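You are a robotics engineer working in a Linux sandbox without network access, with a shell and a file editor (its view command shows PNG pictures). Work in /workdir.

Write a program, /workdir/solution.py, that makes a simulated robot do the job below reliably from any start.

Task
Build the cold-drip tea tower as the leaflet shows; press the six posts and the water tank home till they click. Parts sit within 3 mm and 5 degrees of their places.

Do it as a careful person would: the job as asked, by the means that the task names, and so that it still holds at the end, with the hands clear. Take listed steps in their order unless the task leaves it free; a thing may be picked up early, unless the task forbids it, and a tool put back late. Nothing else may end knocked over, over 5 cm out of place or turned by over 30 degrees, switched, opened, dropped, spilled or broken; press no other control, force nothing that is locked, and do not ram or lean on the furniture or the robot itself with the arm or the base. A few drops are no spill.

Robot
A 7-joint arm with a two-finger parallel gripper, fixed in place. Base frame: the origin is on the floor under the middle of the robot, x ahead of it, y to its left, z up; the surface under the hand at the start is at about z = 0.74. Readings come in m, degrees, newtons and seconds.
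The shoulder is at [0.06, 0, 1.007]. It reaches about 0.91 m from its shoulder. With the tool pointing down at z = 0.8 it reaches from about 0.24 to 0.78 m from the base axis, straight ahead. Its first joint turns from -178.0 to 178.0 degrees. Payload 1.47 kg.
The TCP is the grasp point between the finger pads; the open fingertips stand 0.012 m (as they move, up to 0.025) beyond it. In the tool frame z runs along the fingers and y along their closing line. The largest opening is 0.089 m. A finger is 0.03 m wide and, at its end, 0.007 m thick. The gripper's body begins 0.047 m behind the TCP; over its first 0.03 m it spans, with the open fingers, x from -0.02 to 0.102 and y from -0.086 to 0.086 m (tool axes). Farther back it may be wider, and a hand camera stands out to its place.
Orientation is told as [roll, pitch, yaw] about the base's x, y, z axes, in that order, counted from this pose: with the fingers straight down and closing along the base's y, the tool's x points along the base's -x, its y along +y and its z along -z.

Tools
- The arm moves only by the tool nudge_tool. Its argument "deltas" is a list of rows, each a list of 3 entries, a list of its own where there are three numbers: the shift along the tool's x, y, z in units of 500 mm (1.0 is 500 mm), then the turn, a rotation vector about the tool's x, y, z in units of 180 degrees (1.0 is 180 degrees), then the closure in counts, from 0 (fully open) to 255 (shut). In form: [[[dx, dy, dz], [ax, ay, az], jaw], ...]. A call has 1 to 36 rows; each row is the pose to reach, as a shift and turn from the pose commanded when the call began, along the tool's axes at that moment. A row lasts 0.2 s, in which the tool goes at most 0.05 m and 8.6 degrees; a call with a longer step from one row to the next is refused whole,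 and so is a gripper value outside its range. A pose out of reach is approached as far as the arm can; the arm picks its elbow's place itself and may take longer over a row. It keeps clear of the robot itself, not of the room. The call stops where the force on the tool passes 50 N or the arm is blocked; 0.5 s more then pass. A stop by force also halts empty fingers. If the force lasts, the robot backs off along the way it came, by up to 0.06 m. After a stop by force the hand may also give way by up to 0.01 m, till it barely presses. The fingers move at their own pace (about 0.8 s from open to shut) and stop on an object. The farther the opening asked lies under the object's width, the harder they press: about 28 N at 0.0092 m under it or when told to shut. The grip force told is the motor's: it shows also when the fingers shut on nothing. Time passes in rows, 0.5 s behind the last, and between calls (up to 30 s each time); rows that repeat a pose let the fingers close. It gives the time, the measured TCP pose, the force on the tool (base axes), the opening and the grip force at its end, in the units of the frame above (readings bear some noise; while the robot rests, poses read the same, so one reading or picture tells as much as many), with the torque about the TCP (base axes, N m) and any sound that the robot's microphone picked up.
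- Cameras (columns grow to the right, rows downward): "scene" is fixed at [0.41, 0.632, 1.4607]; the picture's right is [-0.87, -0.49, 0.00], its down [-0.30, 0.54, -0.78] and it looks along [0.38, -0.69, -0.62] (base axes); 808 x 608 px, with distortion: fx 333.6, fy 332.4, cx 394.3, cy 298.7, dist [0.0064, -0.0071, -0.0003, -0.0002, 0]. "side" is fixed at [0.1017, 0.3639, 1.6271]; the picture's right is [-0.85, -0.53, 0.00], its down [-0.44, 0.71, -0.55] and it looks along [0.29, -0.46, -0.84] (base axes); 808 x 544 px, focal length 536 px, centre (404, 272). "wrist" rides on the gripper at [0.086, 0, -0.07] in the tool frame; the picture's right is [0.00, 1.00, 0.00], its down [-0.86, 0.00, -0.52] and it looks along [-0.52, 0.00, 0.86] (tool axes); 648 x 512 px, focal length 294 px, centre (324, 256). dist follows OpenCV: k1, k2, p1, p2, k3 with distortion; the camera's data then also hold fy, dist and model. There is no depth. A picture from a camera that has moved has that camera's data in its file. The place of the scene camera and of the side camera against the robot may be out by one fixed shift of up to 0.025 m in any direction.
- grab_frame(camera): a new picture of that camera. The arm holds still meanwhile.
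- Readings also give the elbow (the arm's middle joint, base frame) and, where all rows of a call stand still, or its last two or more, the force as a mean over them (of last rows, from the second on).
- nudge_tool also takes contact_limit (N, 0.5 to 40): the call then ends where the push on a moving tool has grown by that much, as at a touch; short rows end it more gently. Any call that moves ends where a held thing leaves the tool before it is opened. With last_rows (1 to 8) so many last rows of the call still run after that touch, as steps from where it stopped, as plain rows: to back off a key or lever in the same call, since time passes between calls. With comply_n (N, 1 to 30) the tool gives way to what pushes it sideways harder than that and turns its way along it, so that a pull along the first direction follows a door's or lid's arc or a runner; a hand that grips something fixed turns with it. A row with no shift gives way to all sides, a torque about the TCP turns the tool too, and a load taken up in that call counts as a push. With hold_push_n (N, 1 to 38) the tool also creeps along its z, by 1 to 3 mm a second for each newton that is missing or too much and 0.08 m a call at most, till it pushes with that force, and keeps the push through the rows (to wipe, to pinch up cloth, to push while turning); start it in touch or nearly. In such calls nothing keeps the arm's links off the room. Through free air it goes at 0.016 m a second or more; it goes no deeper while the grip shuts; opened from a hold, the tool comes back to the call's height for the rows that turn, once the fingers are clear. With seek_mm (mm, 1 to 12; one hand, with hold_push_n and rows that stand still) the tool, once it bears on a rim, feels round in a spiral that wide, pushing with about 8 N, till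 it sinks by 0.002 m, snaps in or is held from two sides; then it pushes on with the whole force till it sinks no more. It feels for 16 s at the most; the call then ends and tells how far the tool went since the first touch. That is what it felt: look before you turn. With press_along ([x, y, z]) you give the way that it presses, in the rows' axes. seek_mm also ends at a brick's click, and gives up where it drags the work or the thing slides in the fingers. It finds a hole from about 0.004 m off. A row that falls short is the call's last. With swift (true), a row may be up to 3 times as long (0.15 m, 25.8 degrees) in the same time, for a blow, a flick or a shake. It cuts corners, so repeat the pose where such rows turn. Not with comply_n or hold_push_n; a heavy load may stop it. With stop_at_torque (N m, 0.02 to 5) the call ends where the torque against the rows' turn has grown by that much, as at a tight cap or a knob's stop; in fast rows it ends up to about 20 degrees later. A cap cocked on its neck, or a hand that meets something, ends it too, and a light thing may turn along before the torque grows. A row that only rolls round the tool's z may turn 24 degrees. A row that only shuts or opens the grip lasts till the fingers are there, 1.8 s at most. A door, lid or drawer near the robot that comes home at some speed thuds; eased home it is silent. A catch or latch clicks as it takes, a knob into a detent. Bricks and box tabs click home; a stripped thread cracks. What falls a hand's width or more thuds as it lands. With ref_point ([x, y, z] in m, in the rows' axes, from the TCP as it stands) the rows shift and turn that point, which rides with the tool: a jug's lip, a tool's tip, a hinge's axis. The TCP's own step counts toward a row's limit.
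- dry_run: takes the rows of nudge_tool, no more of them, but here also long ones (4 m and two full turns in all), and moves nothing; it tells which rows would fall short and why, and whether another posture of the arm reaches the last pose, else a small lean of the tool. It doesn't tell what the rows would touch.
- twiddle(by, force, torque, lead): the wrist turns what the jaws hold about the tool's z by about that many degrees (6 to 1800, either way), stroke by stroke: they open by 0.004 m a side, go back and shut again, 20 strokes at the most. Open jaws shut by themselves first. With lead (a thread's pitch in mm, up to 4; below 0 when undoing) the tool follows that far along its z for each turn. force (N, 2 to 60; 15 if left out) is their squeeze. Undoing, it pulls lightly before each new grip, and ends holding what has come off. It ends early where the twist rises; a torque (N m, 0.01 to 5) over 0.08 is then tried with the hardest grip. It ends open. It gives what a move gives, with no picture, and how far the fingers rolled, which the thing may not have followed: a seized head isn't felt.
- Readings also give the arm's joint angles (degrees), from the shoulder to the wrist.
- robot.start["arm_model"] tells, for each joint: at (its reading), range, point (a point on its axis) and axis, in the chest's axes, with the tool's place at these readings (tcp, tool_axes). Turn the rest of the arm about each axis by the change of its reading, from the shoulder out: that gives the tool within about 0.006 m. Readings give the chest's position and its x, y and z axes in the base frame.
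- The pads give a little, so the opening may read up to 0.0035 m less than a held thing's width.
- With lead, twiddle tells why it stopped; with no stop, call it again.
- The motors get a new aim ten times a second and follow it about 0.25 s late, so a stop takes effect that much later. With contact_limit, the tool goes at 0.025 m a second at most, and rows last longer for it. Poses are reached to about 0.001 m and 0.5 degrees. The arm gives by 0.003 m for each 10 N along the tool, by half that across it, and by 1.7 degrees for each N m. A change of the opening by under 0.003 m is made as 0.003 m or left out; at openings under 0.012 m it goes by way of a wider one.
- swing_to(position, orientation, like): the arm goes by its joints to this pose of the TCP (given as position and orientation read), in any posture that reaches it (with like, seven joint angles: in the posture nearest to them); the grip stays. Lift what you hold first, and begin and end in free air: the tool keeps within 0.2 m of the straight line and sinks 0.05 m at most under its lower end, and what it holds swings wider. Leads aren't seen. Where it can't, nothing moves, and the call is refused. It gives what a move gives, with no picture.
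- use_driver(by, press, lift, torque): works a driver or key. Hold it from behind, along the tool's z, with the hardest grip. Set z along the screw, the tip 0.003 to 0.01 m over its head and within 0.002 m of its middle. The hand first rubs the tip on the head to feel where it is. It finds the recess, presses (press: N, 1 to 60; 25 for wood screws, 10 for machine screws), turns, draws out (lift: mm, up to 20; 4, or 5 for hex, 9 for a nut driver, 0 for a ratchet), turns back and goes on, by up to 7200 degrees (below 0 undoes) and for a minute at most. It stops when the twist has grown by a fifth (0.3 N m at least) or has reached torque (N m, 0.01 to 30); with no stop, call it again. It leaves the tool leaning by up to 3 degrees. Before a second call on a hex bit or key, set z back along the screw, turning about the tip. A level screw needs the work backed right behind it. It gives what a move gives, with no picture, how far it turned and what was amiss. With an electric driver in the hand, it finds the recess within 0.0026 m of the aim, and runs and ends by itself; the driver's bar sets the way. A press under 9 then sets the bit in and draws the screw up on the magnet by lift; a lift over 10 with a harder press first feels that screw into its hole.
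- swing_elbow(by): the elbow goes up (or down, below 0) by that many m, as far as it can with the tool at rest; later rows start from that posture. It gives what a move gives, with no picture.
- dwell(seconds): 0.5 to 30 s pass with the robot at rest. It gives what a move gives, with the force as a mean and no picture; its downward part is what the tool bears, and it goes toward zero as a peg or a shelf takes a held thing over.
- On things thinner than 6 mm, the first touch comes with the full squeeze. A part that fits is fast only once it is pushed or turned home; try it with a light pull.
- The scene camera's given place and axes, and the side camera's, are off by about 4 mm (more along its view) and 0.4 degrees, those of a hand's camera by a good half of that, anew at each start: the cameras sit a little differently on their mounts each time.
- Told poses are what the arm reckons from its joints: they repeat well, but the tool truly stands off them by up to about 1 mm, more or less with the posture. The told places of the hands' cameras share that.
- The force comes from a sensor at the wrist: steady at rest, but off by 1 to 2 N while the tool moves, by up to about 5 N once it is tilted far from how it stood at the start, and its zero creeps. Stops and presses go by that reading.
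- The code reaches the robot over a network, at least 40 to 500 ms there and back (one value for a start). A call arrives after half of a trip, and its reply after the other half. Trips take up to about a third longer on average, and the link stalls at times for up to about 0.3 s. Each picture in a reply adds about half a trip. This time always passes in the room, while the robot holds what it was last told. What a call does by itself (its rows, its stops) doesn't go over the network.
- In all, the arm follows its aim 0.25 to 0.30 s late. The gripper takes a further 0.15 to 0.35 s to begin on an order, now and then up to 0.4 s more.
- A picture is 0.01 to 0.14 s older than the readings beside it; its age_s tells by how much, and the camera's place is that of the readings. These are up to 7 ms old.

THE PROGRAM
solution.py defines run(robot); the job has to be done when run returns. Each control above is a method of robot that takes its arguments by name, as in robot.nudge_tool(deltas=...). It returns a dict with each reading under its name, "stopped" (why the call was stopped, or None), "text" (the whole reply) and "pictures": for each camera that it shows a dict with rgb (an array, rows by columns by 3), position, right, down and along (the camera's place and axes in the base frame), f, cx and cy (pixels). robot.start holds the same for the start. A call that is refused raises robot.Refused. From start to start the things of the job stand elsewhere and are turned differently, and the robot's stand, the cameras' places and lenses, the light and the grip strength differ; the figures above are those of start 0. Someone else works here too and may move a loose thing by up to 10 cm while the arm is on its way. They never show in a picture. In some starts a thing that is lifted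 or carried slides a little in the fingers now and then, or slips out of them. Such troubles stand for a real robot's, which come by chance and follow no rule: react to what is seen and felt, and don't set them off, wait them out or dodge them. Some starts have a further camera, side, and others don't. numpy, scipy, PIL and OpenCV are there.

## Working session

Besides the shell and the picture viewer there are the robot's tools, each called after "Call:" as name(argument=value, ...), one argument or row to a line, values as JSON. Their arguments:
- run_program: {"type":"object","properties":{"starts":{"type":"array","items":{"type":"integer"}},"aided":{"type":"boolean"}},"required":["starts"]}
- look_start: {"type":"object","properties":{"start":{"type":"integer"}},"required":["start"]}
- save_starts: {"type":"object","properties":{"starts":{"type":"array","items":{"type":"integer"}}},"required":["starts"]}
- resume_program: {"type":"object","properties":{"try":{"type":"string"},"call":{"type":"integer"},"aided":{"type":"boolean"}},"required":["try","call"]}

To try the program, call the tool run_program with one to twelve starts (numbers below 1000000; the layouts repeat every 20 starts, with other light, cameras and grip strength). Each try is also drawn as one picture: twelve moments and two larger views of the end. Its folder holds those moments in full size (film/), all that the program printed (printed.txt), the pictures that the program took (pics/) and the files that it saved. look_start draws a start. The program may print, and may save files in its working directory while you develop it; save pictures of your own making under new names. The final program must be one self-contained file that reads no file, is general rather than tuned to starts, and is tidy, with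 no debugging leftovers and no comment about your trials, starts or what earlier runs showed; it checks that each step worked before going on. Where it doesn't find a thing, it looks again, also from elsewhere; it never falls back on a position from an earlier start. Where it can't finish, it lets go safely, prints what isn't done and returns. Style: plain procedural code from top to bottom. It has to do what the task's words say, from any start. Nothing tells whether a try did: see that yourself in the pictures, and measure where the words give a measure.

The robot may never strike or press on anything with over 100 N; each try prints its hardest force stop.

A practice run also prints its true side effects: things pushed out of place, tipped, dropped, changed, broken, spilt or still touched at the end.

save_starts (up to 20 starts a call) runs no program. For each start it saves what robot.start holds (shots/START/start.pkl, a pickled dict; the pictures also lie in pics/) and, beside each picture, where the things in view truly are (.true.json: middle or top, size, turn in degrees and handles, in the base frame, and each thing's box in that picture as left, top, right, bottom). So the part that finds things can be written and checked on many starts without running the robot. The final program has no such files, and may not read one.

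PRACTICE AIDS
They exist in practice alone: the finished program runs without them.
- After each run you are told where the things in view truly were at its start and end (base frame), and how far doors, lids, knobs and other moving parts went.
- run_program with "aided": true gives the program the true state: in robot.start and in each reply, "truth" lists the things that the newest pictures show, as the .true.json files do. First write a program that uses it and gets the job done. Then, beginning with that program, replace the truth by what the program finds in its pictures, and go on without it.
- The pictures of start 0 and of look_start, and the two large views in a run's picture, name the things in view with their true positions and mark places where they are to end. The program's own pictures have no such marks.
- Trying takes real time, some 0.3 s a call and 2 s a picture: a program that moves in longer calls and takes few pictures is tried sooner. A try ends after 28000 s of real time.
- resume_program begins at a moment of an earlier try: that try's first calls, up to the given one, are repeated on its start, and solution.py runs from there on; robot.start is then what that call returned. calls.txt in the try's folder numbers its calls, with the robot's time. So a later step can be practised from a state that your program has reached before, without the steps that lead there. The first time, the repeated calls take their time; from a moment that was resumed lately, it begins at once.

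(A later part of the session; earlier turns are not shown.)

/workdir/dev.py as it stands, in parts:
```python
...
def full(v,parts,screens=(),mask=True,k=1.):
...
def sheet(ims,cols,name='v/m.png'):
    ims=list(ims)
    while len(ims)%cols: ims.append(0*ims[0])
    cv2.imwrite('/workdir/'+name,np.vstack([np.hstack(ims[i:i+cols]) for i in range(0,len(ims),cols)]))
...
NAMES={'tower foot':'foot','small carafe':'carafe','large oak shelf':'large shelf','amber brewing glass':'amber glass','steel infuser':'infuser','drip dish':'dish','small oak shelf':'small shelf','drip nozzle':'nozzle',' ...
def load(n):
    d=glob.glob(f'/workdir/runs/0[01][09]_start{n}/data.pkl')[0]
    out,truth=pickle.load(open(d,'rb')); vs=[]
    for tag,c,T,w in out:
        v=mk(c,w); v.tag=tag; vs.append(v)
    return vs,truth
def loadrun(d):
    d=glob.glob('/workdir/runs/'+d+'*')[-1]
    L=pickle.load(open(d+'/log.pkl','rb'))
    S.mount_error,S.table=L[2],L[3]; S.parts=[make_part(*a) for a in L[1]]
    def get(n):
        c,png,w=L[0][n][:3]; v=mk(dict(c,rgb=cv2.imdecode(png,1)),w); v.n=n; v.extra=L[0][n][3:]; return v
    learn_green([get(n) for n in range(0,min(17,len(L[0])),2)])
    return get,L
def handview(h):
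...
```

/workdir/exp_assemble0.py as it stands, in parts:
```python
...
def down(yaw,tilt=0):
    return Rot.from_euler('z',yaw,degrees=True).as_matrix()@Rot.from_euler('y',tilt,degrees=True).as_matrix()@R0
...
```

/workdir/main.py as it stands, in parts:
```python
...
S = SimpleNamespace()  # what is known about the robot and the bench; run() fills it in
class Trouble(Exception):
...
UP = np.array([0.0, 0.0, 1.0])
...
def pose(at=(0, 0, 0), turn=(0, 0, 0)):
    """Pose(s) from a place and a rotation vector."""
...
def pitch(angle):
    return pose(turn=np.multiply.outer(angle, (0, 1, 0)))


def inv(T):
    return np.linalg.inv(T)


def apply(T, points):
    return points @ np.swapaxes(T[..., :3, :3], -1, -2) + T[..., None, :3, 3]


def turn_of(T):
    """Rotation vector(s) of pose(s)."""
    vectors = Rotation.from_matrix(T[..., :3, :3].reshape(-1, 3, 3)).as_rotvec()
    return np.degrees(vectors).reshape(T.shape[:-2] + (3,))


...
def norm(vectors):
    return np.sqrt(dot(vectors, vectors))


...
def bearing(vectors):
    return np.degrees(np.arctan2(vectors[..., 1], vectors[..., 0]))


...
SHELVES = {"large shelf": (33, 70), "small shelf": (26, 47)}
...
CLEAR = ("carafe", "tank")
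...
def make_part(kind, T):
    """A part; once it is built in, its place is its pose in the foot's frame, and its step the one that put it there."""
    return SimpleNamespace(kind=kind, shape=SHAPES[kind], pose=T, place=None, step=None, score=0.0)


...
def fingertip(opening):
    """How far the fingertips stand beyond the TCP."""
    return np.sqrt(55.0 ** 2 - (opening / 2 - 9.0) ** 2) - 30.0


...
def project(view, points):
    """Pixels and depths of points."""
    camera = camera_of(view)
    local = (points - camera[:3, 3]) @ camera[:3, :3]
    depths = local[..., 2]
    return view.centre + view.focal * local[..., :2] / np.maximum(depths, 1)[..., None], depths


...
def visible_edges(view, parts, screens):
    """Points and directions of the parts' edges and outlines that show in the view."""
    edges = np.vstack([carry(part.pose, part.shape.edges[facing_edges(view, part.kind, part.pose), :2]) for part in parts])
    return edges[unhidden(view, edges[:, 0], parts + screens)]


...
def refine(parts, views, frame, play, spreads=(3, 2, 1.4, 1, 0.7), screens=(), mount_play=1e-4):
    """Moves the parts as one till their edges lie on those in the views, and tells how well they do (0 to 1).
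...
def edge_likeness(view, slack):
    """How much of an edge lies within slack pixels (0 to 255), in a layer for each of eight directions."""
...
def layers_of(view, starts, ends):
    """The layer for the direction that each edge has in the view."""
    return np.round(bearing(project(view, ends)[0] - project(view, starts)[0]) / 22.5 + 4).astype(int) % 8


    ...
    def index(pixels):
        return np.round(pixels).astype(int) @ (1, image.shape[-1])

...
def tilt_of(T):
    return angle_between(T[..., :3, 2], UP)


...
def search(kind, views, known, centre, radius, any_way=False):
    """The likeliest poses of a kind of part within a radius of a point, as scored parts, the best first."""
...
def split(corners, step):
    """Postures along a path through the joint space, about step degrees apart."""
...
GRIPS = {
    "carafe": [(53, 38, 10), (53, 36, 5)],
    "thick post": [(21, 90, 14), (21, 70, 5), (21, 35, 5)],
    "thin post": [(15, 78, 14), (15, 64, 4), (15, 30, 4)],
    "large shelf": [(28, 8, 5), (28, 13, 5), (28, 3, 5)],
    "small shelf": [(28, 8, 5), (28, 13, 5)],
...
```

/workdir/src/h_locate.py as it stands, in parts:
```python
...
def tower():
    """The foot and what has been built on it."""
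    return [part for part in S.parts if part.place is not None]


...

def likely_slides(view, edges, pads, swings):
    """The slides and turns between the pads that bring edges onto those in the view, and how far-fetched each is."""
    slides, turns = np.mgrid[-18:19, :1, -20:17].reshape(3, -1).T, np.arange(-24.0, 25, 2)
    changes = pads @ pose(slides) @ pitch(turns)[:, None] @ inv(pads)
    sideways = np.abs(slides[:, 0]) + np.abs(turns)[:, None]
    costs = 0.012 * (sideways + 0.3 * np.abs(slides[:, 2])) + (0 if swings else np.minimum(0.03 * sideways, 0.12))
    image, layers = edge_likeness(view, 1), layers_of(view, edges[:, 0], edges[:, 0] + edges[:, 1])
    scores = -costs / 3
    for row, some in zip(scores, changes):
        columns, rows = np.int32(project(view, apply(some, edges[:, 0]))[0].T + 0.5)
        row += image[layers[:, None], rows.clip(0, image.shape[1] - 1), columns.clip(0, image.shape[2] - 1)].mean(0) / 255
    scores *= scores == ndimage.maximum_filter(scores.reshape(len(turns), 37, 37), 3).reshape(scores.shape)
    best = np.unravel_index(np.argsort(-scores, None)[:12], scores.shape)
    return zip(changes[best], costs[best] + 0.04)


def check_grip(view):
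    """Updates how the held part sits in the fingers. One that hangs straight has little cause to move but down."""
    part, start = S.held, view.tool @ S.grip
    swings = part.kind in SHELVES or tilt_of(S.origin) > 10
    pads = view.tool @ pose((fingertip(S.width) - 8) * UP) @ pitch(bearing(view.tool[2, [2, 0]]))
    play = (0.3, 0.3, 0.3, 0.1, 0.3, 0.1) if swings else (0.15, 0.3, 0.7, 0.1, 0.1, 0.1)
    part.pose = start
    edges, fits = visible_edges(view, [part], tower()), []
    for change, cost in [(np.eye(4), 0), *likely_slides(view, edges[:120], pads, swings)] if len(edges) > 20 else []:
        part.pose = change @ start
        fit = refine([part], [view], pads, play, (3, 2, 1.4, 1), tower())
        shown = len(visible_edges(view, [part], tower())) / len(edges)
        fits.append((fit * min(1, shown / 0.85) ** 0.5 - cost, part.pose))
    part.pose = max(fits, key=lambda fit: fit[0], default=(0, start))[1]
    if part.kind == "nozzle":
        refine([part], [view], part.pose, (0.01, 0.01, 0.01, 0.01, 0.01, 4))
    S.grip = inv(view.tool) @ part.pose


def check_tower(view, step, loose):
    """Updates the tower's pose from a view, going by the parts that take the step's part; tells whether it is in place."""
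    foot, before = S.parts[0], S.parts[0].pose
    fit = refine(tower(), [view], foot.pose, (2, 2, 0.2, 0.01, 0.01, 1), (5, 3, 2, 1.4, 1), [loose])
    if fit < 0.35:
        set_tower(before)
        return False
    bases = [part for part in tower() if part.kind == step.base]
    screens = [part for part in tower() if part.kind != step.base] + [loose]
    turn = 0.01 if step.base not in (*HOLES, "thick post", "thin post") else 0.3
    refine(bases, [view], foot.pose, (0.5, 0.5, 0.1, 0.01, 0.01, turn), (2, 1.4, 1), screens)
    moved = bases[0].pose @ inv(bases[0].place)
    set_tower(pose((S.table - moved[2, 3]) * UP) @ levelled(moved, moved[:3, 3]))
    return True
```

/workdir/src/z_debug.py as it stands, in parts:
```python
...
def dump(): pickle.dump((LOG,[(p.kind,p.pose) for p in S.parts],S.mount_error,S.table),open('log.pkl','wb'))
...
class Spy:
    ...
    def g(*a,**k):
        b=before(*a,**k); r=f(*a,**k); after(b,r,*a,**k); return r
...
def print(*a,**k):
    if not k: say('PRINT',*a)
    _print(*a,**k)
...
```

```bash
cd /workdir; grep -B10 -A8 "SLIP" runs/021_start93/log.txt | cut -c1-260; echo ------; awk '/== tank/{f=1} f' runs/021_start115/log.txt | cut -c1-240 | head -60
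```

```text
1086   push 20 {} moved [-0.3  0.2 -1. ] F [-3.6, -4.1, 20.3] 
1090   push 2 {} moved [-0.1 -0.8  0. ] F [1.2, 1.9, 0.7] 
1095  tower v100 True fits 0.62 0.73 change [-0.2 -0.5] -0.07 ERR [-1.2 -0.6 -0.7] tilt 0/0
1095  seat True True fits 0.57 0.55 [ 0.2  0.1 -0.5  0.2  0.1 -0. ] ERR [-0.2 -0.5 -0.2] tilt 0/0
1095 == thin post (call 607)
1104 inspect thin post 0.52->0.59 moved 0.9 tilt 0 [ 60. 488. 799.] [101, 102] ERR [ 0.  -0.7 -0.2] tilt 0/0
1108 plan thin post cost 3.2 tilt 15 open 37 [ 90.  24.  -0. 105.   0.  65.  -0.] 
1117   approach [20  6  0] False off [ 0.   0.2 -0.5] 0.4 F [0.1, -0.1, 0.1]
1125  took: v103 fit 0.71/0.73 shift [-0.6 -0.4 -0. ] w 15.0
1127    #628 nudge_tool stop: stopped in row 7: the held thing left the tool; the commanded pose is now the measured one | heard thud F [0.0, 0.1, 0.6] w 0.0 at [  60.  510. 1002.] [86. 20.  5. 83. -1. 92.  1.]
1127 SLIP thin post at [ 60.4 507.3 966.4] low 175 from [ 59.5 487.9 746.8] foot [471.8 448.4]
1129    #629 nudge_tool stop: None | heard thud, thud F [0.1, 0.2, 0.2] w 0.0248 at [  60.  510. 1002.] [86. 20.  5. 83. -1. 92.  1.]
1130 PRINT Trying again: the thin post slipped out of the fingers.
1130 == thin post (call 630)
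1140 inspect thin post 0.00->0.29 moved 88.3 tilt 92 [135. 520. 746.] [104, 105] ERR [-320.4   27.1 -171. ] tilt 92/0
1157 inspect thin post 0.29->0.24 moved 24.0 tilt 120 [137. 527. 769.] [106, 107] ERR [-319.5   35.6 -148.7] tilt 120/0
1157 PRINT Trying again: the thin post is not in sight.
1230  find_tower [ 0.2 -0.1 -0.1 -0.  -0.  -0.1]
1261 inspect thin post 0.27->0.27 moved 35.0 tilt 84 [ 881. -213.  747.] [128, 129] ERR [ 437.  -626.6 -169.7] tilt 84/0
------
1293 == tank (call 766)
1301 inspect tank 0.49->0.49 moved 0.3 tilt 90 [408. 313. 771.] [119, 120] ERR [-0.4 -1.4  1.8] tilt 90/90
1303 plan tank cost 6.8 tilt 90 open 80 [ 42.  20.  -0. 127.  -0.  33.  -5.] 
1312   approach [20  6  0] False off [-0.4 -0.6  0.3] 0.2 F [1.3, 0.7, -0.9]
1318  took: v121 fit 0.45/0.45 shift [-0.3 -0.2  0.1] w 58.0
1323   swung [ 41.   1.   1. 114.  -0.  65.  -5.] [ 37.   2.  -0. 127. -26.  15.   4.]
1324   swung [ 38.   2.  -2. 127. -25.  15.   3.] [ 31.   4.   0. 141. -51. -35.  12.]
1329  grip v122 fits [1.5 4.4 4.2 3.3 2.8] change [ 0.3  0.1 -0. ] [ 0.  -0.2  0. ] ERR [  2.2 -13.5  -0.4] tilt 0/22
1330  tower v122 True fits 0.47 0.51 change [ 0.3 -1.7] 0.40 ERR [ 2.1 -2.2  0.9] tilt 0/0
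1332   approach [19.2] False off [-0.3  0.2 19.4] 0.2 F [2.2, 0.6, -1.6]
1336  grip v123 fits [1.7 4.7 3.5 3.3 3.2] change [ 0.3 -0.   0. ] [-0.   0.1  0. ] ERR [  2.7 -13.3  -0.7] tilt 0/22
1337  tower v123 True fits 0.44 0.46 change [-0.3  0.7] 0.08 ERR [ 1.8 -1.5  0.9] tilt 0/0
1348    #809 nudge_tool stop: stopped in row 5: the force on the tool changed by as much as was asked; the commanded pose now lies on the ro | heard None F [2.0, 1.4, -0.5] w 0.058 at [ 229.  354. 1031.] 
1348   approach [13.2 10.2  5.1 -2.  -7. ] True off [0.3 0.6 2.7] 0.2 F [2.0, 1.4, -0.5]
1353   push 19.5 {} moved [-0.3  0.2 -0.8] F [1.5, 2.1, 19.0] 
1358   push 30 {} moved [-0.5  0.6 -0.8] F [1.7, 3.4, 27.8] 
1363   push 2 {} moved [ 0.  -0.4  0.7] F [1.7, 2.9, -0.6] 
1367    #813 nudge_tool stop: None | heard thud F [2.3, 0.9, -0.7] w 0.0804 at [ 229.  354. 1030.] [ 24.  15.   2. 155. -76. -87.  10.]
1370    TRUTH moved water tank [ 226.  370. 1036.] [ 44. 883. 769.]
1370  tower v124 True fits 0.46 0.52 change [-0.5 -1.6] 0.11 ERR [ 1.3 -3.1  0.9] tilt 0/0
1371  seat False False fits 0.10 0.18 [ 0.2 -0.1 -0.1  0.2 -0.  -0. ] ERR [ 183.1 -526.3  248.2] tilt 0/90
1376    TRUTH moved water tank [ 44. 883. 769.] [  2. 970. 769.]
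1380  tower v125 True fits 0.62 0.63 change [0.1 0.7] -0.61 ERR [ 1.4 -2.4  0.9] tilt 0/0
1380  tower v126 True fits 0.66 0.69 change [0.7 0.3] -0.25 ERR [ 2.  -2.2  0.9] tilt 0/0
1380  seat False False fits 0.15 0.15 [ 0.3 -0.3 -1.3 -0.  -0.2  0. ] ERR [ 225.8 -612.4  247. ] tilt 0/90
1380 PRINT Trying again: the tank does not sit in its place.
1380 == tank (call 826)
1387  tower v127 True fits 0.67 0.72 change [-0.1 -0.1] -0.00 ERR [ 1.9 -2.2  0.9] tilt 0/0
1387  tower v128 True fits 0.60 0.72 change [-0.1  0.1] 0.03 ERR [ 1.8 -2.1  0.9] tilt 0/0
1388  seat False False fits 0.14 0.14 [ 0.4  0.  -0.9 -0.1 -0.7  0. ] ERR [ 225.9 -612.1  247.4] tilt 1/90
1394  tower v129 True fits 0.60 0.69 change [-0.1  0.4] 0.06 ERR [ 1.7 -1.7  0.9] tilt 0/0
1395  tower v130 True fits 0.67 0.70 change [ 0.4 -0.4] -0.04 ERR [ 2.  -2.1  0.9] tilt 0/0
1395  seat False False fits 0.13 0.15 [ 0.2 -0.2 -1.   0.3 -0.   0. ] ERR [ 225.7 -612.3  247.2] tilt 0/90
1406 inspect tank 0.49->0.24 moved 222.9 tilt 0 [186. 404. 804.] [131, 132] ERR [ 183.5 -565.6   33.5] tilt 0/90
1418 inspect tank 0.24->0.21 moved 132.5 tilt 90 [285. 319. 784.] [133, 134] ERR [ 284.8 -649.9   15.2] tilt 90/90
1418 PRINT Trying again: the tank is not in sight.
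1492  find_tower [ 1.6  0.5  0.1  0.  -0.   0.1]
1504 stock table 740.9 [-0.3  1.1 -3.1 -0.  -0.2 -0.1] foot 0.63 large 0.66 small 0.67 lid 0.61 thick 0.52 thick 0.43 thick 0.51 thin  0.55 thin  0.58 thin  0.54 infus 0.64 nozzl 0.67 dish 0.74 amber 0.57 caraf 0.33
1504 == tank (call 919)
1518  tower v155 True fits 0.66 0.66 change [ 1.  -1.4] -0.11 ERR [ 1.9 -2.3  0.9] tilt 0/0
1519  tower v156 True fits 0.63 0.66 change [-0.  1.] 0.08 ERR [ 1.9 -1.3  0.9] tilt 0/0
1519  seat False False fits 0.16 0.14 [-0.8  0.4 -1.3 -0.2  0.2  0. ] ERR [ 225.7 -612.1  247. ] tilt 0/90
1525  tower v157 True fits 0.63 0.67 change [-0.  -0.4] 0.03 ERR [ 1.9 -1.7  0.9] tilt 0/0
1525  tower v158 True fits 0.61 0.64 change [-0.3 -0.4] -0.01 ERR [ 1.6 -2.   0.9] tilt 0/0
1526  seat False False fits 0.13 0.14 [-0.2 -0.2 -0.4 -0.7  0.1 -0. ] ERR [ 225.4 -612.3  247.8] tilt 1/90
1536 inspect tank 0.00->0.25 moved 244.0 tilt 100 [136. 316. 796.] [159, 160] ERR [ 133.  -655.    27.5] tilt 100/90
1551 inspect tank 0.25->0.18 moved 14.5 tilt 100 [138. 314. 782.] [161, 162] ERR [ 134.2 -657.1   13.3] tilt 100/90
1551 PRINT Trying again: the tank is not in sight.
1632  find_tower [ 1.3 -0.1 -0.   0.  -0.   0. ]
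1662 inspect tank 0.20->0.22 moved 11.5 tilt 89 [-105.  783.  774.] [183, 184] ERR [-108.7 -186.2    4.5] tilt 89/90
1679 inspect tank 0.20->0.21 moved 38.1 tilt 81 [178. 332. 786.] [185, 186] ERR [ 176.8 -636.3   16.5] tilt 81/90
1697 inspect tank 0.20->0.20 moved 21.8 tilt 55 [355. 751. 787.] [187, 188] ERR [ 354.  -220.    17.3] tilt 55/90
1700 stock table 740.9 [-0.3  1.1 -3.1 -0.  -0.2 -0.1] foot 0.63 large 0.66 small 0.67 lid 0.56 thick 0.52 thick 0.43 thick 0.51 thin  0.55 thin  0.58 thin  0.54 infus 0.64 nozzl 0.67 dish 0.74 amber 0.57 caraf 0.33
1700 == tank (call 1052)
1711  tower v189 True fits 0.61 0.63 change [ 0.4 -1.8] 0.04 ERR [ 1.5 -2.7  0.9] tilt 0/0
1711  tower v190 True fits 0.67 0.72 change [0.7 0.4] -0.27 ERR [ 2.2 -2.3  0.9] tilt 0/0
1712  seat False False fits 0.15 0.16 [ 0.   0.5 -1.5 -0.  -0.3 -0. ] ERR [ 225.8 -612.7  246.8] tilt 0/90
1718  tower v191 True fits 0.66 0.70 change [-0.   0.1] -0.04 ERR [ 2.2 -2.2  0.9] tilt 0/0
1718  tower v192 True fits 0.60 0.71 change [-0.3  0.2] 0.08 ERR [ 1.8 -1.9  0.9] tilt 0/0
1719  seat False False fits 0.14 0.13 [-0.5 -0.  -0.9 -0.2  0.5  0. ] ERR [ 225.9 -612.2  247.4] tilt 1/90
```

```bash
cd /workdir; grep -h -B1 "SLIP" runs/01[5-8]*/log.txt runs/02*/log.txt | grep -v "^--" | cut -c1-200; grep -B3 -A12 "did not close" runs/021_start108/log.txt | cut -c1-200; grep -h -B2 -A3 "push 10 " runs/021*/log.txt | grep -E "approach|push 10" | cut -c1-150
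```

```text
 451    #165 nudge_tool stop: stopped in row 1: the held thing left the tool; the commanded pose is now the measured one | heard None F [0.2, 0.2, 0.1] w 0.0393 at [179. 382. 889.] [ 70.  -7.   2. 138
 451 SLIP carafe at [179.  381.9 872.2] low 100 from [174.4 379.6 739.3] foot [403.7 439.6]
 830    #465 nudge_tool stop: stopped in row 3: the held thing left the tool; the commanded pose is now the measured one | heard None F [0.1, 0.7, -0.1] w 0.0405 at [ 262. -444.  811.] [-64.  16.  -1.
 830 SLIP dish at [ 261.5 -443.7  787.9] low 40 from [ 262.1 -443.6  739.4] foot [522.8   4.4]
1430    #849 nudge_tool stop: stopped in row 1: the held thing left the tool; the commanded pose is now the measured one | heard None F [0.6, -0.3, -0.1] w 0.0044 at [364.  95. 820.] [ 17. -14.   1. 1
1430 SLIP lid at [363.8  94.8 788.8] low 41 from [364.1  94.8 739.5] foot [526.2   6.6]
 803    #481 nudge_tool stop: stopped in row 4: the held thing left the tool; the commanded pose is now the measured one | heard None F [0.1, 0.2, 0.1] w 0.0394 at [685. 135. 879.] [12. 38.  0. 78. -0
 803 SLIP dish at [685.3 134.6 856.5] low 109 from [678.5 133.3 739.3] foot [471.  449.6]
 986    #486 nudge_tool stop: stopped in row 3: the held thing left the tool; the commanded pose is now the measured one | heard None F [0.5, 0.2, 0.4] w 0.04 at [536.  87. 811.] [ 10.  16.   1. 125. 
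 986 SLIP dish at [536.6  87.2 788.2] low 40 from [535.9  87.1 739.4] foot [414.7 424.3]
1127    #628 nudge_tool stop: stopped in row 7: the held thing left the tool; the commanded pose is now the measured one | heard thud F [0.0, 0.1, 0.6] w 0.0 at [  60.  510. 1002.] [86. 20.  5. 83. -1
1127 SLIP thin post at [ 60.4 507.3 966.4] low 175 from [ 59.5 487.9 746.8] foot [471.8 448.4]
 810 inspect dish 0.84->0.81 moved 0.4 tilt 0 [711.  83. 748.] [73, 74] ERR [ 0.2  0.2 -0.1] tilt 0/0
 814 plan dish cost 2.2 tilt 0 open 76 [ 7. 50. -0. 76.  0. 54. -8.] 
 823   approach [20  6  0] False off [ 0.5 -0.1  2.5] 0.3 F [-1.0, 0.3, 3.5]
 828 PRINT Trying again: the fingers did not close on the dish.
 828 == dish (call 458)
 832    TRUTH moved drip dish [711.  83. 748.] [718.  10. 748.]
 837 inspect dish 0.81->0.79 moved 73.4 tilt 0 [718.  10. 748.] [76, 77] ERR [-0.2  0.3  0.2] tilt 0/0
 840 plan dish cost 2.7 tilt 0 open 76 [  1.  50.  -0.  76.   0.  54. -14.] 
 849   approach [20  6  0] False off [ 0.5 -0.   0.1] 0.1 F [-0.4, -0.2, -0.4]
 855  took: v78 fit 0.85/0.79 shift [ 0.4  0.4 -0. ] w 53.3
 865   swung [36. 31. 10. 70. -5. 79. 24.] [43. 31.  0. 71.  0. 79. 22.]
 867  grip v79 fits [7.1 7.1 6.  5.8 4.2] change [ 0.2 -0.  -0.3] [ 0.  -0.1 -0. ] ERR [-0.3  0.6  0.2] tilt 0/0
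 867  tower v79 True fits 0.65 0.77 change [0.5 0.4] -0.10 ERR [-0.1  1.9 -0.3] tilt 0/0
 869   approach [14.3] False off [ 0.1  0.7 14.6] 0.4 F [-0.4, -0.6, -1.4]
 875  grip v80 fits [7.5 7.5 5.5 5.5 6.2] change [ 0.1  0.  -0.1] [ 0.  -0.1 -0. ] ERR [0.2 0.4 0.1] tilt 0/1
 875  tower v80 True fits 0.66 0.77 change [-0.3  0. ] 0.12 ERR [-0.5  1.9 -0.3] tilt 0/0
1324   approach [11.6  8.6  4.3 -2.  -7. ] True off [ 0.3 -0.1  8.6] 0.3 F [0.4, -0.5, 0.6]
1327   push 10 {} moved [ 0.3  0.1 -8.4] F [-1.2, -1.7, 9.5] 
 956   approach [11.6  8.6  4.3 -2.  -7. ] True off [ 0.5 -0.1  8.9] 0.1 F [-0.6, -1.0, -0.7]
 960   push 10 {} moved [ 0.  -0.4 -9.4] F [-2.3, -3.0, 7.5] 
 470   approach [ 8.   5.   2.5 -2.  -7. ] True off [0.2 0.9 3.5] 0.3 F [0.5, 2.4, 1.2]
 473   push 10 {} moved [ 0.6 -0.2 -3.2] F [-2.4, 5.2, 10.3] 
1137   approach [11.6  8.6  4.3 -2.  -7. ] True off [-0.7 -0.4  9.1] 0.4 F [-0.6, 0.1, 0.4]
1142   push 10 {} moved [ 0.4 -0.1 -8.7] F [-2.2, 1.1, 8.1] 
 595   approach [11.2  8.2  4.1 -2.  -7. ] True off [-0.7  0.2  8.1] 0.3 F [-0.1, -0.6, -0.1]
 596   push 10 {} moved [ 1.6  1.6 -0.1] F [-0.4, 0.0, 7.7] 
 603   approach [11.2  8.2  4.1 -2.  -7. ] True off [0.5 0.6 7.9] 0.3 F [0.2, -0.2, -0.8]
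 605   push 10 {} moved [ -0.3   1.4 -10.4] F [-1.6, -1.3, 10.7] 
 667   approach [11.2  8.2  4.1 -2.  -7. ] True off [ 0.7 -0.3 10.8] 0.3 F [0.4, 0.1, -0.6]
 669   push 10 {} moved [  1.1   1.1 -10. ] F [-0.7, -1.8, 10.9] 
 987   approach [11.6  8.6  4.3 -2.  -7. ] True off [0.1 0.5 8.1] 0.3 F [0.7, 0.2, -1.1]
 991   push 10 {} moved [ 0.1  1.4 -8. ] F [-0.3, -2.1, 10.5] 
1077   approach [11.6  8.6  4.3 -2.  -7. ] True off [-0.5  0.1  8.5] 0.3 F [0.5, 0.3, -0.7]
1081   push 10 {} moved [ 0.5  1.7 -8.1] F [0.0, -2.2, 9.7] 
1150   approach [11.6  8.6  4.3 -2.  -7. ] True off [-0.3  0.5  9.5] 0.2 F [0.9, 0.6, -0.8]
1155   push 10 {} moved [ 0.3 -0.1 -9.3] F [-1.0, -2.3, 11.4] 
 626   approach [11.2  8.2  4.1 -2.  -7. ] True off [ 0.5 -0.5 10.4] 0.3 F [0.0, 0.3, 0.9]
 629   push 10 {} moved [ 0.8 -0.4  0. ] F [-2.0, 0.8, 10.3] 
 637   approach [11.2  8.2  4.1 -2.  -7. ] True off [ 0.3  0.2 10.4] 0.4 F [0.4, 0.1, 0.3]
 639   push 10 {} moved [ 0.9 -0.3  0.1] F [-3.3, 0.2, 10.4] 
 651   approach [11.2  8.2  4.1 -2.  -7. ] True off [-0.2  0.2  0.6] 0.3 F [0.6, 0.5, 1.5]
1397   approach [11.6  8.6  4.3 -2.  -7. ] True off [0.1 0.9 9. ] 0.2 F [0.4, 0.2, 0.9]
1402   push 10 {} moved [-0.2 -1.  -8.7] F [-2.9, 2.3, 9.5] 
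1675   approach [13.2 10.2  5.1 -2.  -7. ] True off [ 0.2 -0.2 11.7] 0.3 F [1.2, -0.6, -0.5]
1681   push 10 {} moved [ 0.8  0.2 -0.1] F [0.3, -0.8, 9.0] 
1695   push 10 {'seek_mm': 5} moved [ -1.5   2.4 -10.5] F [1.5, -1.2, 0.0] ['stopped in row 6: it sank and bears again, or is held from two sides; the
1075   approach [11.6  8.6  4.3 -2.  -7. ] True off [ 0.2 -0.3  9.8] 0.3 F [-0.1, -0.1, 0.2]
1079   push 10 {} moved [ 0.3  0.6 -9.1] F [-0.1, -1.2, 9.6] 
```

```bash
cd /workdir; export OMP_NUM_THREADS=1 OPENBLAS_NUM_THREADS=1; grep -l "hand2.pkl\|hand.pkl" *.py; cat hand.py; cat > u23.py <<'E'
import re,glob,collections
import numpy as np
H=collections.defaultdict(list)
for f in sorted(glob.glob('runs/01[5-8]*/log.txt')+glob.glob('runs/02*/log.txt')):
    for l in open(f):
        m=re.search(r'plan ([a-z ]+) cost',l)
        if m: kind=m[1]
        m=re.search(r'grip v(\d+) fits \[(.*?)\] change \[(.*?)\] \[(.*?)\](.*)',l)
        if m:
            F=np.array(m[2].split(),float); ch=np.array(m[3].split(),float); tu=np.array(m[4].split(),float)
            if len(F): H[kind].append(F.max())
            t=re.search(r'tilt (\d+)/(\d+)',m[5])
            if np.abs(ch).max()>2.5 or np.abs(tu).max()>2 or (t and abs(int(t[1])-int(t[2]))>2) or (len(F) and F[0]<0.7*F.max()): print(f[5:17],kind,l[5:150].strip())
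for k,v in H.items(): print(k,len(v),np.percentile(v,[0,2,10,50]))
E
python u23.py; cat > u24.py <<'E'
from dev import *
get,L=loadrun('021_start115'); ims=[]
for n in (121,122,123):
    v=get(n); st,held=v.extra[:2]
    ps=[make_part(held[0],v.tool@held[1])] if held else [make_part(k,T) for k,T,_ in st if k=='tank']
    ims.append(full(v,ps,mask=False))
sheet(ims,3)
E
python u24.py
```

```text
a4.py
hand.py
t6.py
t7.py
t8.py
from dev import *
# collect in-hand views with nominal grips
out=[]
for r in ['012_start58','013_start41','013_start44','013_start47','013_start48','013_start49','013_start66']:
    d=glob.glob('runs/'+r)[0]; L=pickle.load(open(d+'/log.pkl','rb'))
    nominal=None; k=0
    for n,(c,png,w,st,held,truth) in enumerate(L[0]):
        if held is None: nominal=None; continue
        if nominal is None: nominal=held[1]; k=0
        if k<2: out.append(dict(run=r,n=n,k=k,c=c,png=png,w=w,st=st,kind=held[0],grip=nominal,mount=L[2],table=L[3]))
        k+=1
pickle.dump(out,open('hand.pkl','wb')); print(len(out))
015_start63/ thick post grip v60 fits [4.6 7.  7.  7.9 5.3] change [1.5 0.3 4.4] [-0.   2.4  0. ] ERR [-3.5 -0.7 -0.9] tilt 2/0
015_start63/ thick post grip v61 fits [7.4 7.4 4.1 3.6 4.3] change [ 0.1 -0.  -0.1] [ 0.  0. -0.] ERR [-3.7 -1.7 -0.4] tilt 0/3
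015_start63/ thick post grip v66 fits [5.5 7.4 7.2 5.2 3.9] change [-0.4  0.1  3.2] [ 0.1 -0.1 -0. ] ERR [-0.1 -0.   0.1] tilt 0/1
015_start63/ infuser grip v84 fits [3.3 6.2 3.6 4.1 3.3] change [-1.5  0.3  3.5] [-0.  -0.7  0. ] ERR [-1.3 -0.9 -0.3] tilt 1/0
015_start63/ thin post grip v102 fits [5.9 7.3 6.3 5.6 3.5] change [-2.9  0.2  3.1] [ 0.1  0.  -0. ] ERR [-4.3 -1.8 -0.2] tilt 0/1
015_start65/ thick post grip v56 fits [7.3 7.3 8.3 7.1 4.7] change [1.6 0.  0.5] [-0.1  2.4  0. ] ERR [-3.4  2.6  0.3] tilt 2/0
015_start65/ amber glass grip v68 fits [2.8 5.5 5.7 4.8 3.7] change [-3.2  0.3 -0.3] [0.  4.3 0.2] ERR [-1.1  2.4  2.2] tilt 4/7
015_start65/ amber glass grip v69 fits [5.8 6.1 5.8 5.2 5.1] change [-0.1 -0.1 -0. ] [0.  0.1 0. ] ERR [-0.9  2.2  3.2] tilt 0/3
015_start70/ carafe grip v47 fits [4.5 5.6 3.6 3.8 3.6] change [-0.3 -0.2 -3.9] [-0.  -1.3 -0. ] ERR [ 1.6 -0.9 -1.8] tilt 2/1
015_start70/ large shelf grip v117 fits [4.5 7.8 8.2 6.1 6.4] change [ 0.7 -0.2  3.2] [ 0.   3.6 -0. ] ERR [ 1.4 -0.4 -0.4] tilt 4/4
015_start70/ amber glass grip v123 fits [3.9 5.3 3.5 4.  3.1] change [-2.6  0.1  2.6] [-0.   1.5  0. ] ERR [ 2.  -1.7 -1.4] tilt 89/90
015_start72/ thick post grip v95 fits [3.5 7.2 7.3 5.9 6.4] change [-17.2  -0.1  10.8] [-0.  -8.1  0. ] ERR [-0.2  1.7  1.4] tilt 8/10
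015_start72/ thick post grip v96 fits [7.7 7.7 6.9 6.1 6.4] change [-0.2  0.1  0.3] [-0.1 -0.1  0.1] ERR [0.3 2.1 1.1] tilt 0/3
015_start72/ small shelf grip v147 fits [5.3 8.6 8.3 8.7 6.1] change [-1.4  0.2  3.9] [0.  2.5 0. ] ERR [-0.9  2.9 -1.5] tilt 3/4
015_start77/ small shelf grip v103 fits [4.7 8.3 8.6 7.5 5.6] change [-0.6 -0.1  6.2] [0.  5.7 0. ] ERR [ 0.7 -1.5 -1.4] tilt 6/6
018_start80/ large shelf grip v199 fits [4.4 8.2 6.3 4.  3.7] change [-1.8  0.3  4. ] [-0.   2.5 -0. ] ERR [-18.3 -23.9  -0.2] tilt 2/3
018_start80/ thin post grip v238 fits [5.6 7.  6.5 6.  4.8] change [-1.7  0.3  4.3] [-0.   2.1 -0. ] ERR [ 0.5  2.7 -1.5] tilt 2/2
018_start80/ nozzle grip v336 fits [3.8 5.1 4.1 4.  3.6] change [-0.3  0.2 -1.9] [-3.8 -1.6 -0. ] ERR [ 1.1 -1.1  1.2] tilt 1/0
018_start80/ lid grip v350 fits [4.4 6.7 4.4 4.8 4.8] change [ 3.2  0.6 -0.4] [-0.  0.  0.] ERR [-0.1 -0.5 -1.1] tilt 0/2
018_start90/ amber glass grip v74 fits [3.3 5.7 3.6 3.6 3.1] change [-2.9  0.1  5.5] [ 0.   3.9 -0. ] ERR [-0.1  0.7 -0.6] tilt 86/87
018_start90/ nozzle grip v128 fits [6.6 6.6 6.3 2.2 2.9] change [0.6 0.1 0.7] [ 4.5 -0.1  4.5] ERR [-0.5 -0.3 -0.1] tilt 0/2
018_start90/ tank grip v136 fits [3.5 3.8 3.6 3.1 3.5] change [-0.   0.1 -0.2] [-0.  -0.2  0. ] ERR [ 0.5 -0.8  0.3] tilt 0/3
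018_start91/ tank grip v125 fits [2.6 6.8 4.3 4.8 4.9] change [ 0.7 -0.2  6.5] [ 0.  -0.1 -0.1] ERR [ 0.2  1.4 -0.2] tilt 0/0
018_start93/ tank grip v92 fits [4.3 5.  3.8 4.2 3.2] change [ 0.7 -0.4  2.1] [-0.   2.5 -0. ] ERR [-0.2  1.4 -0.2] tilt 88/88
018_start93/ dish grip v96 fits [2.3 5.  4.6 5.3 5.3] change [ 0.9 -0.4  3.8] [-0. -0. -0.] ERR [ 0.   0.7 -5.6] tilt 0/180
018_start93/ dish grip v97 fits [5.1 5.3 5.2 4.4 6. ] change [-0.1 -0.2  0.2] [ 0. -0. -0.] ERR [-0.9  0.3 -6.1] tilt 0/180
018_start95/ nozzle grip v157 fits [6.6 6.6 4.5 4.5 4.5] change [0. 0. 0.] [-0.  -0.   2.2] ERR [-0.4  0.1 -0.1] tilt 0/1
020_start104 tank grip v118 fits [2.4 4.8 4.2 3.9 3.6] change [ 0.2 -0.   5.1] [-0.  -0.3 -0. ] ERR [ 0.5 -0.9 -0.4] tilt 1/1
020_start70/ thin post grip v103 fits [5.  7.2 6.1 5.2 6.5] change [-0.  -0.4  2.3] [ 0.1 -0.  -0. ] ERR [ 0.2 -2.1 -1.2] tilt 0/0
020_start70/ small shelf grip v125 fits [3.8 8.9 8.6 6.6 5.5] change [-1.3 -0.2  4.6] [0.  4.8 0. ] ERR [19.9  1.3 -0. ] tilt 5/5
020_start72/ large shelf grip v67 fits [8.4 8.4 3.9 3.6 3.7] change [-0.6  0.3  0.3] [-0.2 -0.3 -0. ] ERR [ 0.2  1.2 -0.2] tilt 55/125
020_start72/ nozzle grip v124 fits [6.2 6.2 5.9 4.2 3.8] change [-0.   0.1  0.1] [0.8 0.  2.9] ERR [-0.5  1.4 -0.4] tilt 0/1
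020_start91/ tank grip v123 fits [2.4 6.3 5.8 5.3 5.1] change [ 0.5  0.1 25.6] [ -0.  -14.7   0.1] ERR [ 0.1 -0.3  0.1] tilt 15/14
020_start93/ large shelf grip v66 fits [3.6 8.4 7.7 5.9 4.2] change [ 0.9 -0.5  8.3] [0.  7.4 0.1] ERR [-0.3 -1.1 -1.7] tilt 7/7
020_start93/ small shelf grip v141 fits [7.8 8.6 7.4 4.4 5.3] change [0.2 0.1 1.5] [-0.   2.1  0. ] ERR [-0.2 -0.1 -1.1] tilt 2/2
021_start106 large shelf grip v68 fits [4.3 8.1 7.  7.2 3.5] change [-0.9  0.   4.1] [0.  2.6 0. ] ERR [-2.5 -0.  -0.9] tilt 3/4
021_start108 amber glass grip v65 fits [4.3 6.1 4.9 3.1 3. ] change [-2.7  0.1  1.6] [-0.  0.  0.] ERR [ 1.1 -0.7 -1.1] tilt 0/0
021_start109 nozzle grip v120 fits [6.6 6.6 5.4 4.9 4.8] change [-0.1  0.2 -0.7] [0.  0.  2.6] ERR [-0.7 -0.8  1.3] tilt 0/2
021_start115 carafe grip v44 fits [1.7 4.2 3.1 3.3 2.6] change [0.9 0.5 3.4] [ 0.  -0.1 -0. ] ERR [-0.3 -2.3  0.8] tilt 0/1
021_start115 thick post grip v56 fits [3.8 5.2 5.  4.9 4.7] change [1.3 0.  5. ] [-0. -0.  0.] ERR [-1.1 -2.9 -1.1] tilt 0/0
021_start115 thin post grip v98 fits [4.6 5.8 6.7 6.7 6.2] change [-0.9  0.7  1.1] [ 0.1 -0.1 -0. ] ERR [-0.4  0.1  1.4] tilt 0/0
021_start115 tank grip v122 fits [1.5 4.4 4.2 3.3 2.8] change [ 0.3  0.1 -0. ] [ 0.  -0.2  0. ] ERR [  2.2 -13.5  -0.4] tilt 0/22
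021_start115 tank grip v123 fits [1.7 4.7 3.5 3.3 3.2] change [ 0.3 -0.   0. ] [-0.   0.1  0. ] ERR [  2.7 -13.3  -0.7] tilt 0/22
021_start93/ thick post grip v62 fits [4.8 7.4 4.8 5.3 5.5] change [2.  0.1 7.7] [-0.2  0.   0.1] ERR [-1.3  0.4 -0.7] tilt 0/1
carafe 48 [4.2   4.576 4.87  6.2  ]
thick post 145 [5.2   6.588 7.    7.6  ]
large shelf 51 [7.3 7.7 8.1 8.4]
amber glass 58 [4.5  4.5  4.81 5.85]
infuser 46 [5.2  5.29 6.15 6.65]
dish 46 [5.3  5.48 6.   6.8 ]
thin post 136 [5.7  6.04 6.5  7.2 ]
small shelf 53 [7.9   8.104 8.4   8.7  ]
nozzle 47 [5.1   5.744 6.    6.8  ]
tank 52 [3.6   3.702 3.92  5.   ]
lid 42 [6.2   6.364 6.7   7.2  ]
```

View /workdir/v/m.png

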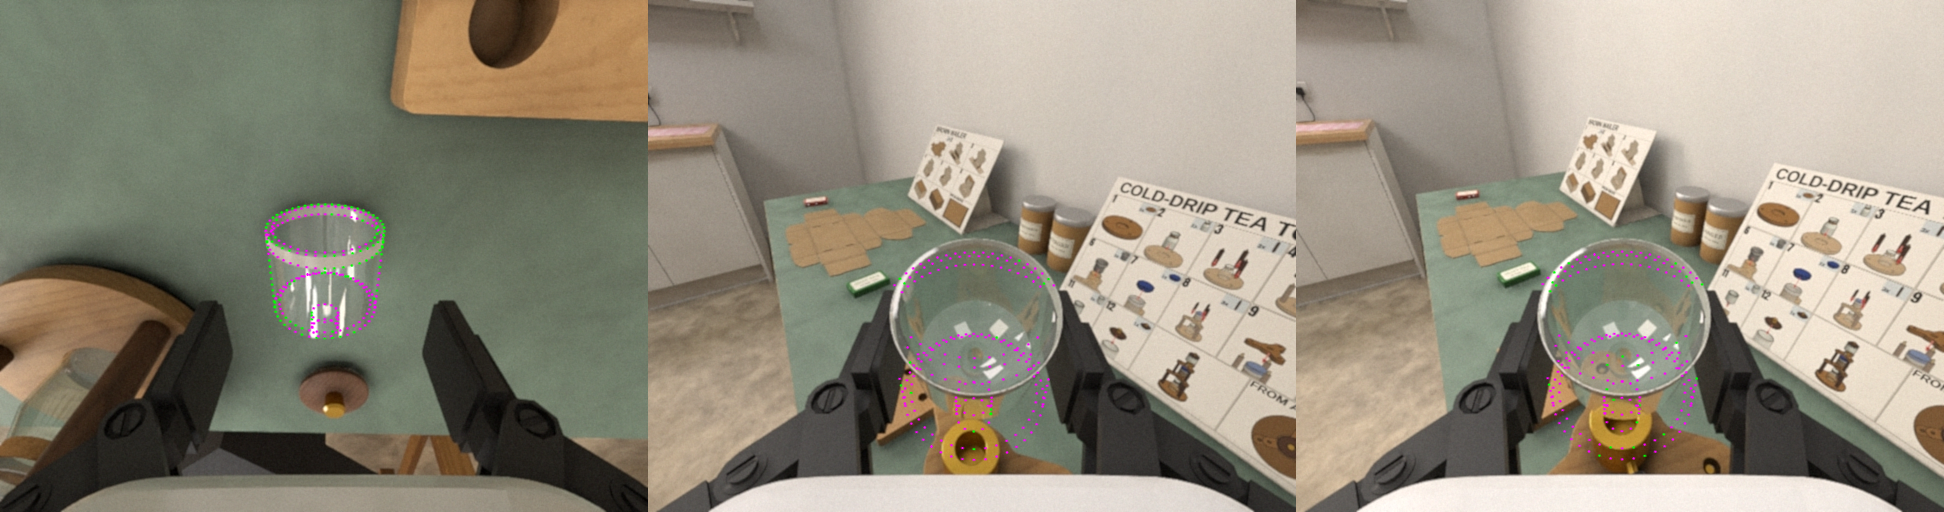

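```bash
cd /workdir; cp -r src src_v21; cat > ed.py <<'E'
def sub(p,old,new):
    p='/workdir/src/'+p; s=open(p).read(); assert s.count(old)==1,(p,old,s.count(old)); open(p,'w').write(s.replace(old,new))
def between(p,a,b,new):
    p='/workdir/src/'+p; s=open(p).read(); i=s.index(a); j=s.index(b,i) if b else len(s); open(p,'w').write(s[:i]+new+s[j:])
E
export OMP_NUM_THREADS=1 OPENBLAS_NUM_THREADS=1
cat > hand3.py <<'E'
from dev import *
out=[]
for d in sorted(glob.glob('runs/01[58]_*')+glob.glob('runs/02*')):
    L=pickle.load(open(d+'/log.pkl','rb')); k=0
    for n,(c,png,w,st,held,truth) in enumerate(L[0]):
        if held is None: k=0; continue
        tr=truth.get('things',[]) if isinstance(truth,dict) else truth or []
        if k<1: out.append(dict(run=d[5:],n=n,k=k,c=c,png=png,w=w,st=st,kind=held[0],grip=held[1],mount=L[2],table=L[3],truth=[t for t in tr if NAMES.get(t['name'])==held[0]],
              origin=min((T for kk,T,pl in L[0][n-1][3] if kk==held[0] and pl is None),key=lambda T:norm(T[:3,3]-pickle.loads(pickle.dumps(np.array(L[0][n-1][0]['position'])*1000))))))
        k+=1
pickle.dump(out,open('hand3.pkl','wb')); print(len(out))
E
python hand3.py
python - <<'E'
from ed import *
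between('h_locate.py','def likely_slides','def check_tower','''def likely_slides(view, edges, pads, swings):
    """The slides and turns between the pads that bring edges onto those in the view, and how likely each is as such."""
    slides, turns = np.mgrid[-18:19, :1, -20:17].reshape(3, -1).T, np.arange(-40.0, 41, 2)
    changes = pads @ pose(slides) @ pitch(turns)[:, None] @ inv(pads)
    sideways = np.abs(slides[:, 0]) + np.abs(turns)[:, None]
    odds = 1.06 + 0.018 * (sideways + 0.3 * np.abs(slides[:, 2])) + (0 if swings else np.minimum(0.05 * sideways, 0.2))
    image, layers = edge_likeness(view, 1), layers_of(view, edges[:, 0], edges[:, 0] + edges[:, 1])
    scores = odds ** -0.4
    for row, some in zip(scores, changes):
        columns, rows = np.int32(project(view, apply(some, edges[:, 0]))[0].T + 0.5)
        row *= image[layers[:, None], rows.clip(0, image.shape[1] - 1), columns.clip(0, image.shape[2] - 1)].mean(0)
    scores *= scores == ndimage.maximum_filter(scores.reshape(len(turns), 37, 37), 3).reshape(scores.shape)
    best = np.unravel_index(np.argsort(-scores, None)[:12], scores.shape)
    return zip(changes[best], 1 / odds[best])


def check_grip(view):
    """Updates how the held part sits in the fingers, and tells whether that could be made out.

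    A part that hangs straight has little cause to move but down.
    """
    part, start = S.held, view.tool @ S.grip
    swings = part.kind in SHELVES or tilt_of(S.origin) > 10
    pads = view.tool @ pose((fingertip(S.width) - 8) * UP) @ pitch(bearing(view.tool[2, [2, 0]]))
    play = (0.3, 0.3, 0.3, 0.1, 0.3, 0.1) if swings else (0.15, 0.3, 0.7, 0.1, 0.1, 0.1)
    part.pose = start
    edges, fits = visible_edges(view, [part], tower()), []
    if len(edges) < 20:
        return True
    for change, chance in [(np.eye(4), 1), *likely_slides(view, edges[:120], pads, swings)]:
        part.pose = change @ start
        fit = refine([part], [view], pads, play, (3, 2, 1.4, 1), tower())
        shown = len(visible_edges(view, [part], tower())) / len(edges)
        fits.append((fit * chance * min(1, shown / 0.85) ** 0.5, fit, part.pose))
    _, fit, part.pose = max(fits, key=lambda fit: fit[0])
    if part.kind == "nozzle":
        refine([part], [view], part.pose, (0.01, 0.01, 0.01, 0.01, 0.01, 4))
    S.grip = inv(view.tool) @ part.pose
    return fit > (0.27 if part.kind in CLEAR else 0.35)


''')
E
cat > u25.py <<'E'
import dev
from dev import *
s=open('src_v21/h_locate.py').read(); old=dict(vars(dev)); exec(s[s.index('def likely_slides'):s.index('def check_tower')],old)
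H=pickle.load(open('hand3.pkl','rb')); t=time.time()
def err(p,h):
    e=p.shape.edges[:,0]; c=apply(p.pose,((e.min(0)+e.max(0))/2)[None])[0]
    if not h['truth']: return '?'
    t=min(h['truth'],key=lambda t:norm(1000*np.array(t['centre'])-c))
    return '%s tilt %.1f/%s'%((c-1000*np.array(t['centre'])).round(1),tilt_of(p.pose),t.get('tilt'))
for i,h in enumerate(H):
    v,p=handview(h); S.origin=h['origin']; S.width=min((g[0] for g in GRIPS[p.kind]),key=lambda w:abs(w-h['w']))
    old['check_grip'](v); a=p.pose; ea=err(p,h); S.grip=h['grip']
    ok=check_grip(v); d=inv(a)@p.pose
    if not ok or norm(d[:3,3])>.7 or norm(turn_of(d))>.7: print(i,h['run'],h['n'],h['kind'],ok,'diff',d[:3,3].round(1),turn_of(d).round(1),'old',ea,'new',err(p,h),flush=True)
print(time.time()-t)
E
timeout 570 python u25.py
```

```text
368
2 015_start63 60 thick post True diff [ 2.  -0.  -0.6] [-0.  0.  0.] old [-0.2 -0.4  0.8] tilt 0.1/0 new [-2.2 -0.6  0.2] tilt 0.1/0
20 015_start65 68 amber glass True diff [-4.6  0.4 -0.7] [ 0.1  4.  -0. ] old [-1.2  4.6  3. ] tilt 0.2/7 new [-1.1  2.4  2.2] tilt 4.2/7
29 015_start65 122 lid True diff [-0.8 -0.1  0.9] [-0.  0.  0.] old [-2.1  1.5 -0.2] tilt 0.2/0 new [-1.3  1.5  0.7] tilt 0.2/0
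42 015_start70 213 amber glass True diff [1.4 0.1 0.2] [-0.  -1.2  0. ] old [ 1.5 -1.2 -1.6] tilt 90.7/90 new [ 1.3 -1.2 -2.3] tilt 89.6/90
91 018_start80 44 carafe True diff [3.  0.3 0.4] [ 0.1 -0.   0. ] old [ 0.3 -1.  -0.3] tilt 0.3/0 new [-1.1  1.6  0.1] tilt 0.4/0
163 018_start93 96 dish True diff [-1.9 -0.   1.7] [0. 0. 0.] old [-1.8 -1.5  7. ] tilt 0.2/180 new [-0.7 -0.   8.7] tilt 0.2/180
171 018_start95 84 carafe True diff [ 1.   0.1 -0.2] [ 0.1 -0.1 -0. ] old [-0.2  0.5  0.7] tilt 0.1/0 new [-0.7 -0.3  0.5] tilt 0.2/0
200 020_start104 124 lid True diff [ 0.7  0.  -0.8] [ 0.  0. -0.] old [ 0.1 -1.   0.1] tilt 0.1/0 new [-0.3 -1.6 -0.7] tilt 0.1/0
213 020_start70 121 tank True diff [-1.2  0.2  0.4] [-0.  -0.5 -0. ] old [ 0.9 -1.4 -0.4] tilt 90.2/90 new [ 0.5 -1.6  1.1] tilt 89.7/90
288 021_start106 80 infuser True diff [ 1.   0.1 -0. ] [ 0. -0.  0.] old [-2.   1.3  0.7] tilt 0.2/0 new [-2.8  1.8  0.7] tilt 0.2/0
330 021_start115 56 thick post True diff [-0.3  0.2  2.4] [-0.2  0.1 -0. ] old [-1.1 -2.9 -1.1] tilt 0.4/0 new [-0.6 -2.9  1.3] tilt 0.2/0
341 021_start115 122 tank True diff [-25.4   0.4   2.6] [ 0.1 22.3 -0. ] old [  2.2 -13.5  -0.4] tilt 0.4/22 new [ 0.  -1.6 -0.3] tilt 22.4/22
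363 021_start93 74 amber glass True diff [ 1.1 -0.4 -0.5] [-0. -0.  0.] old [-0.1  0.  -0.8] tilt 0.2/0 new [ 0.5 -1.  -1.3] tilt 0.2/0
214.2419970035553
```

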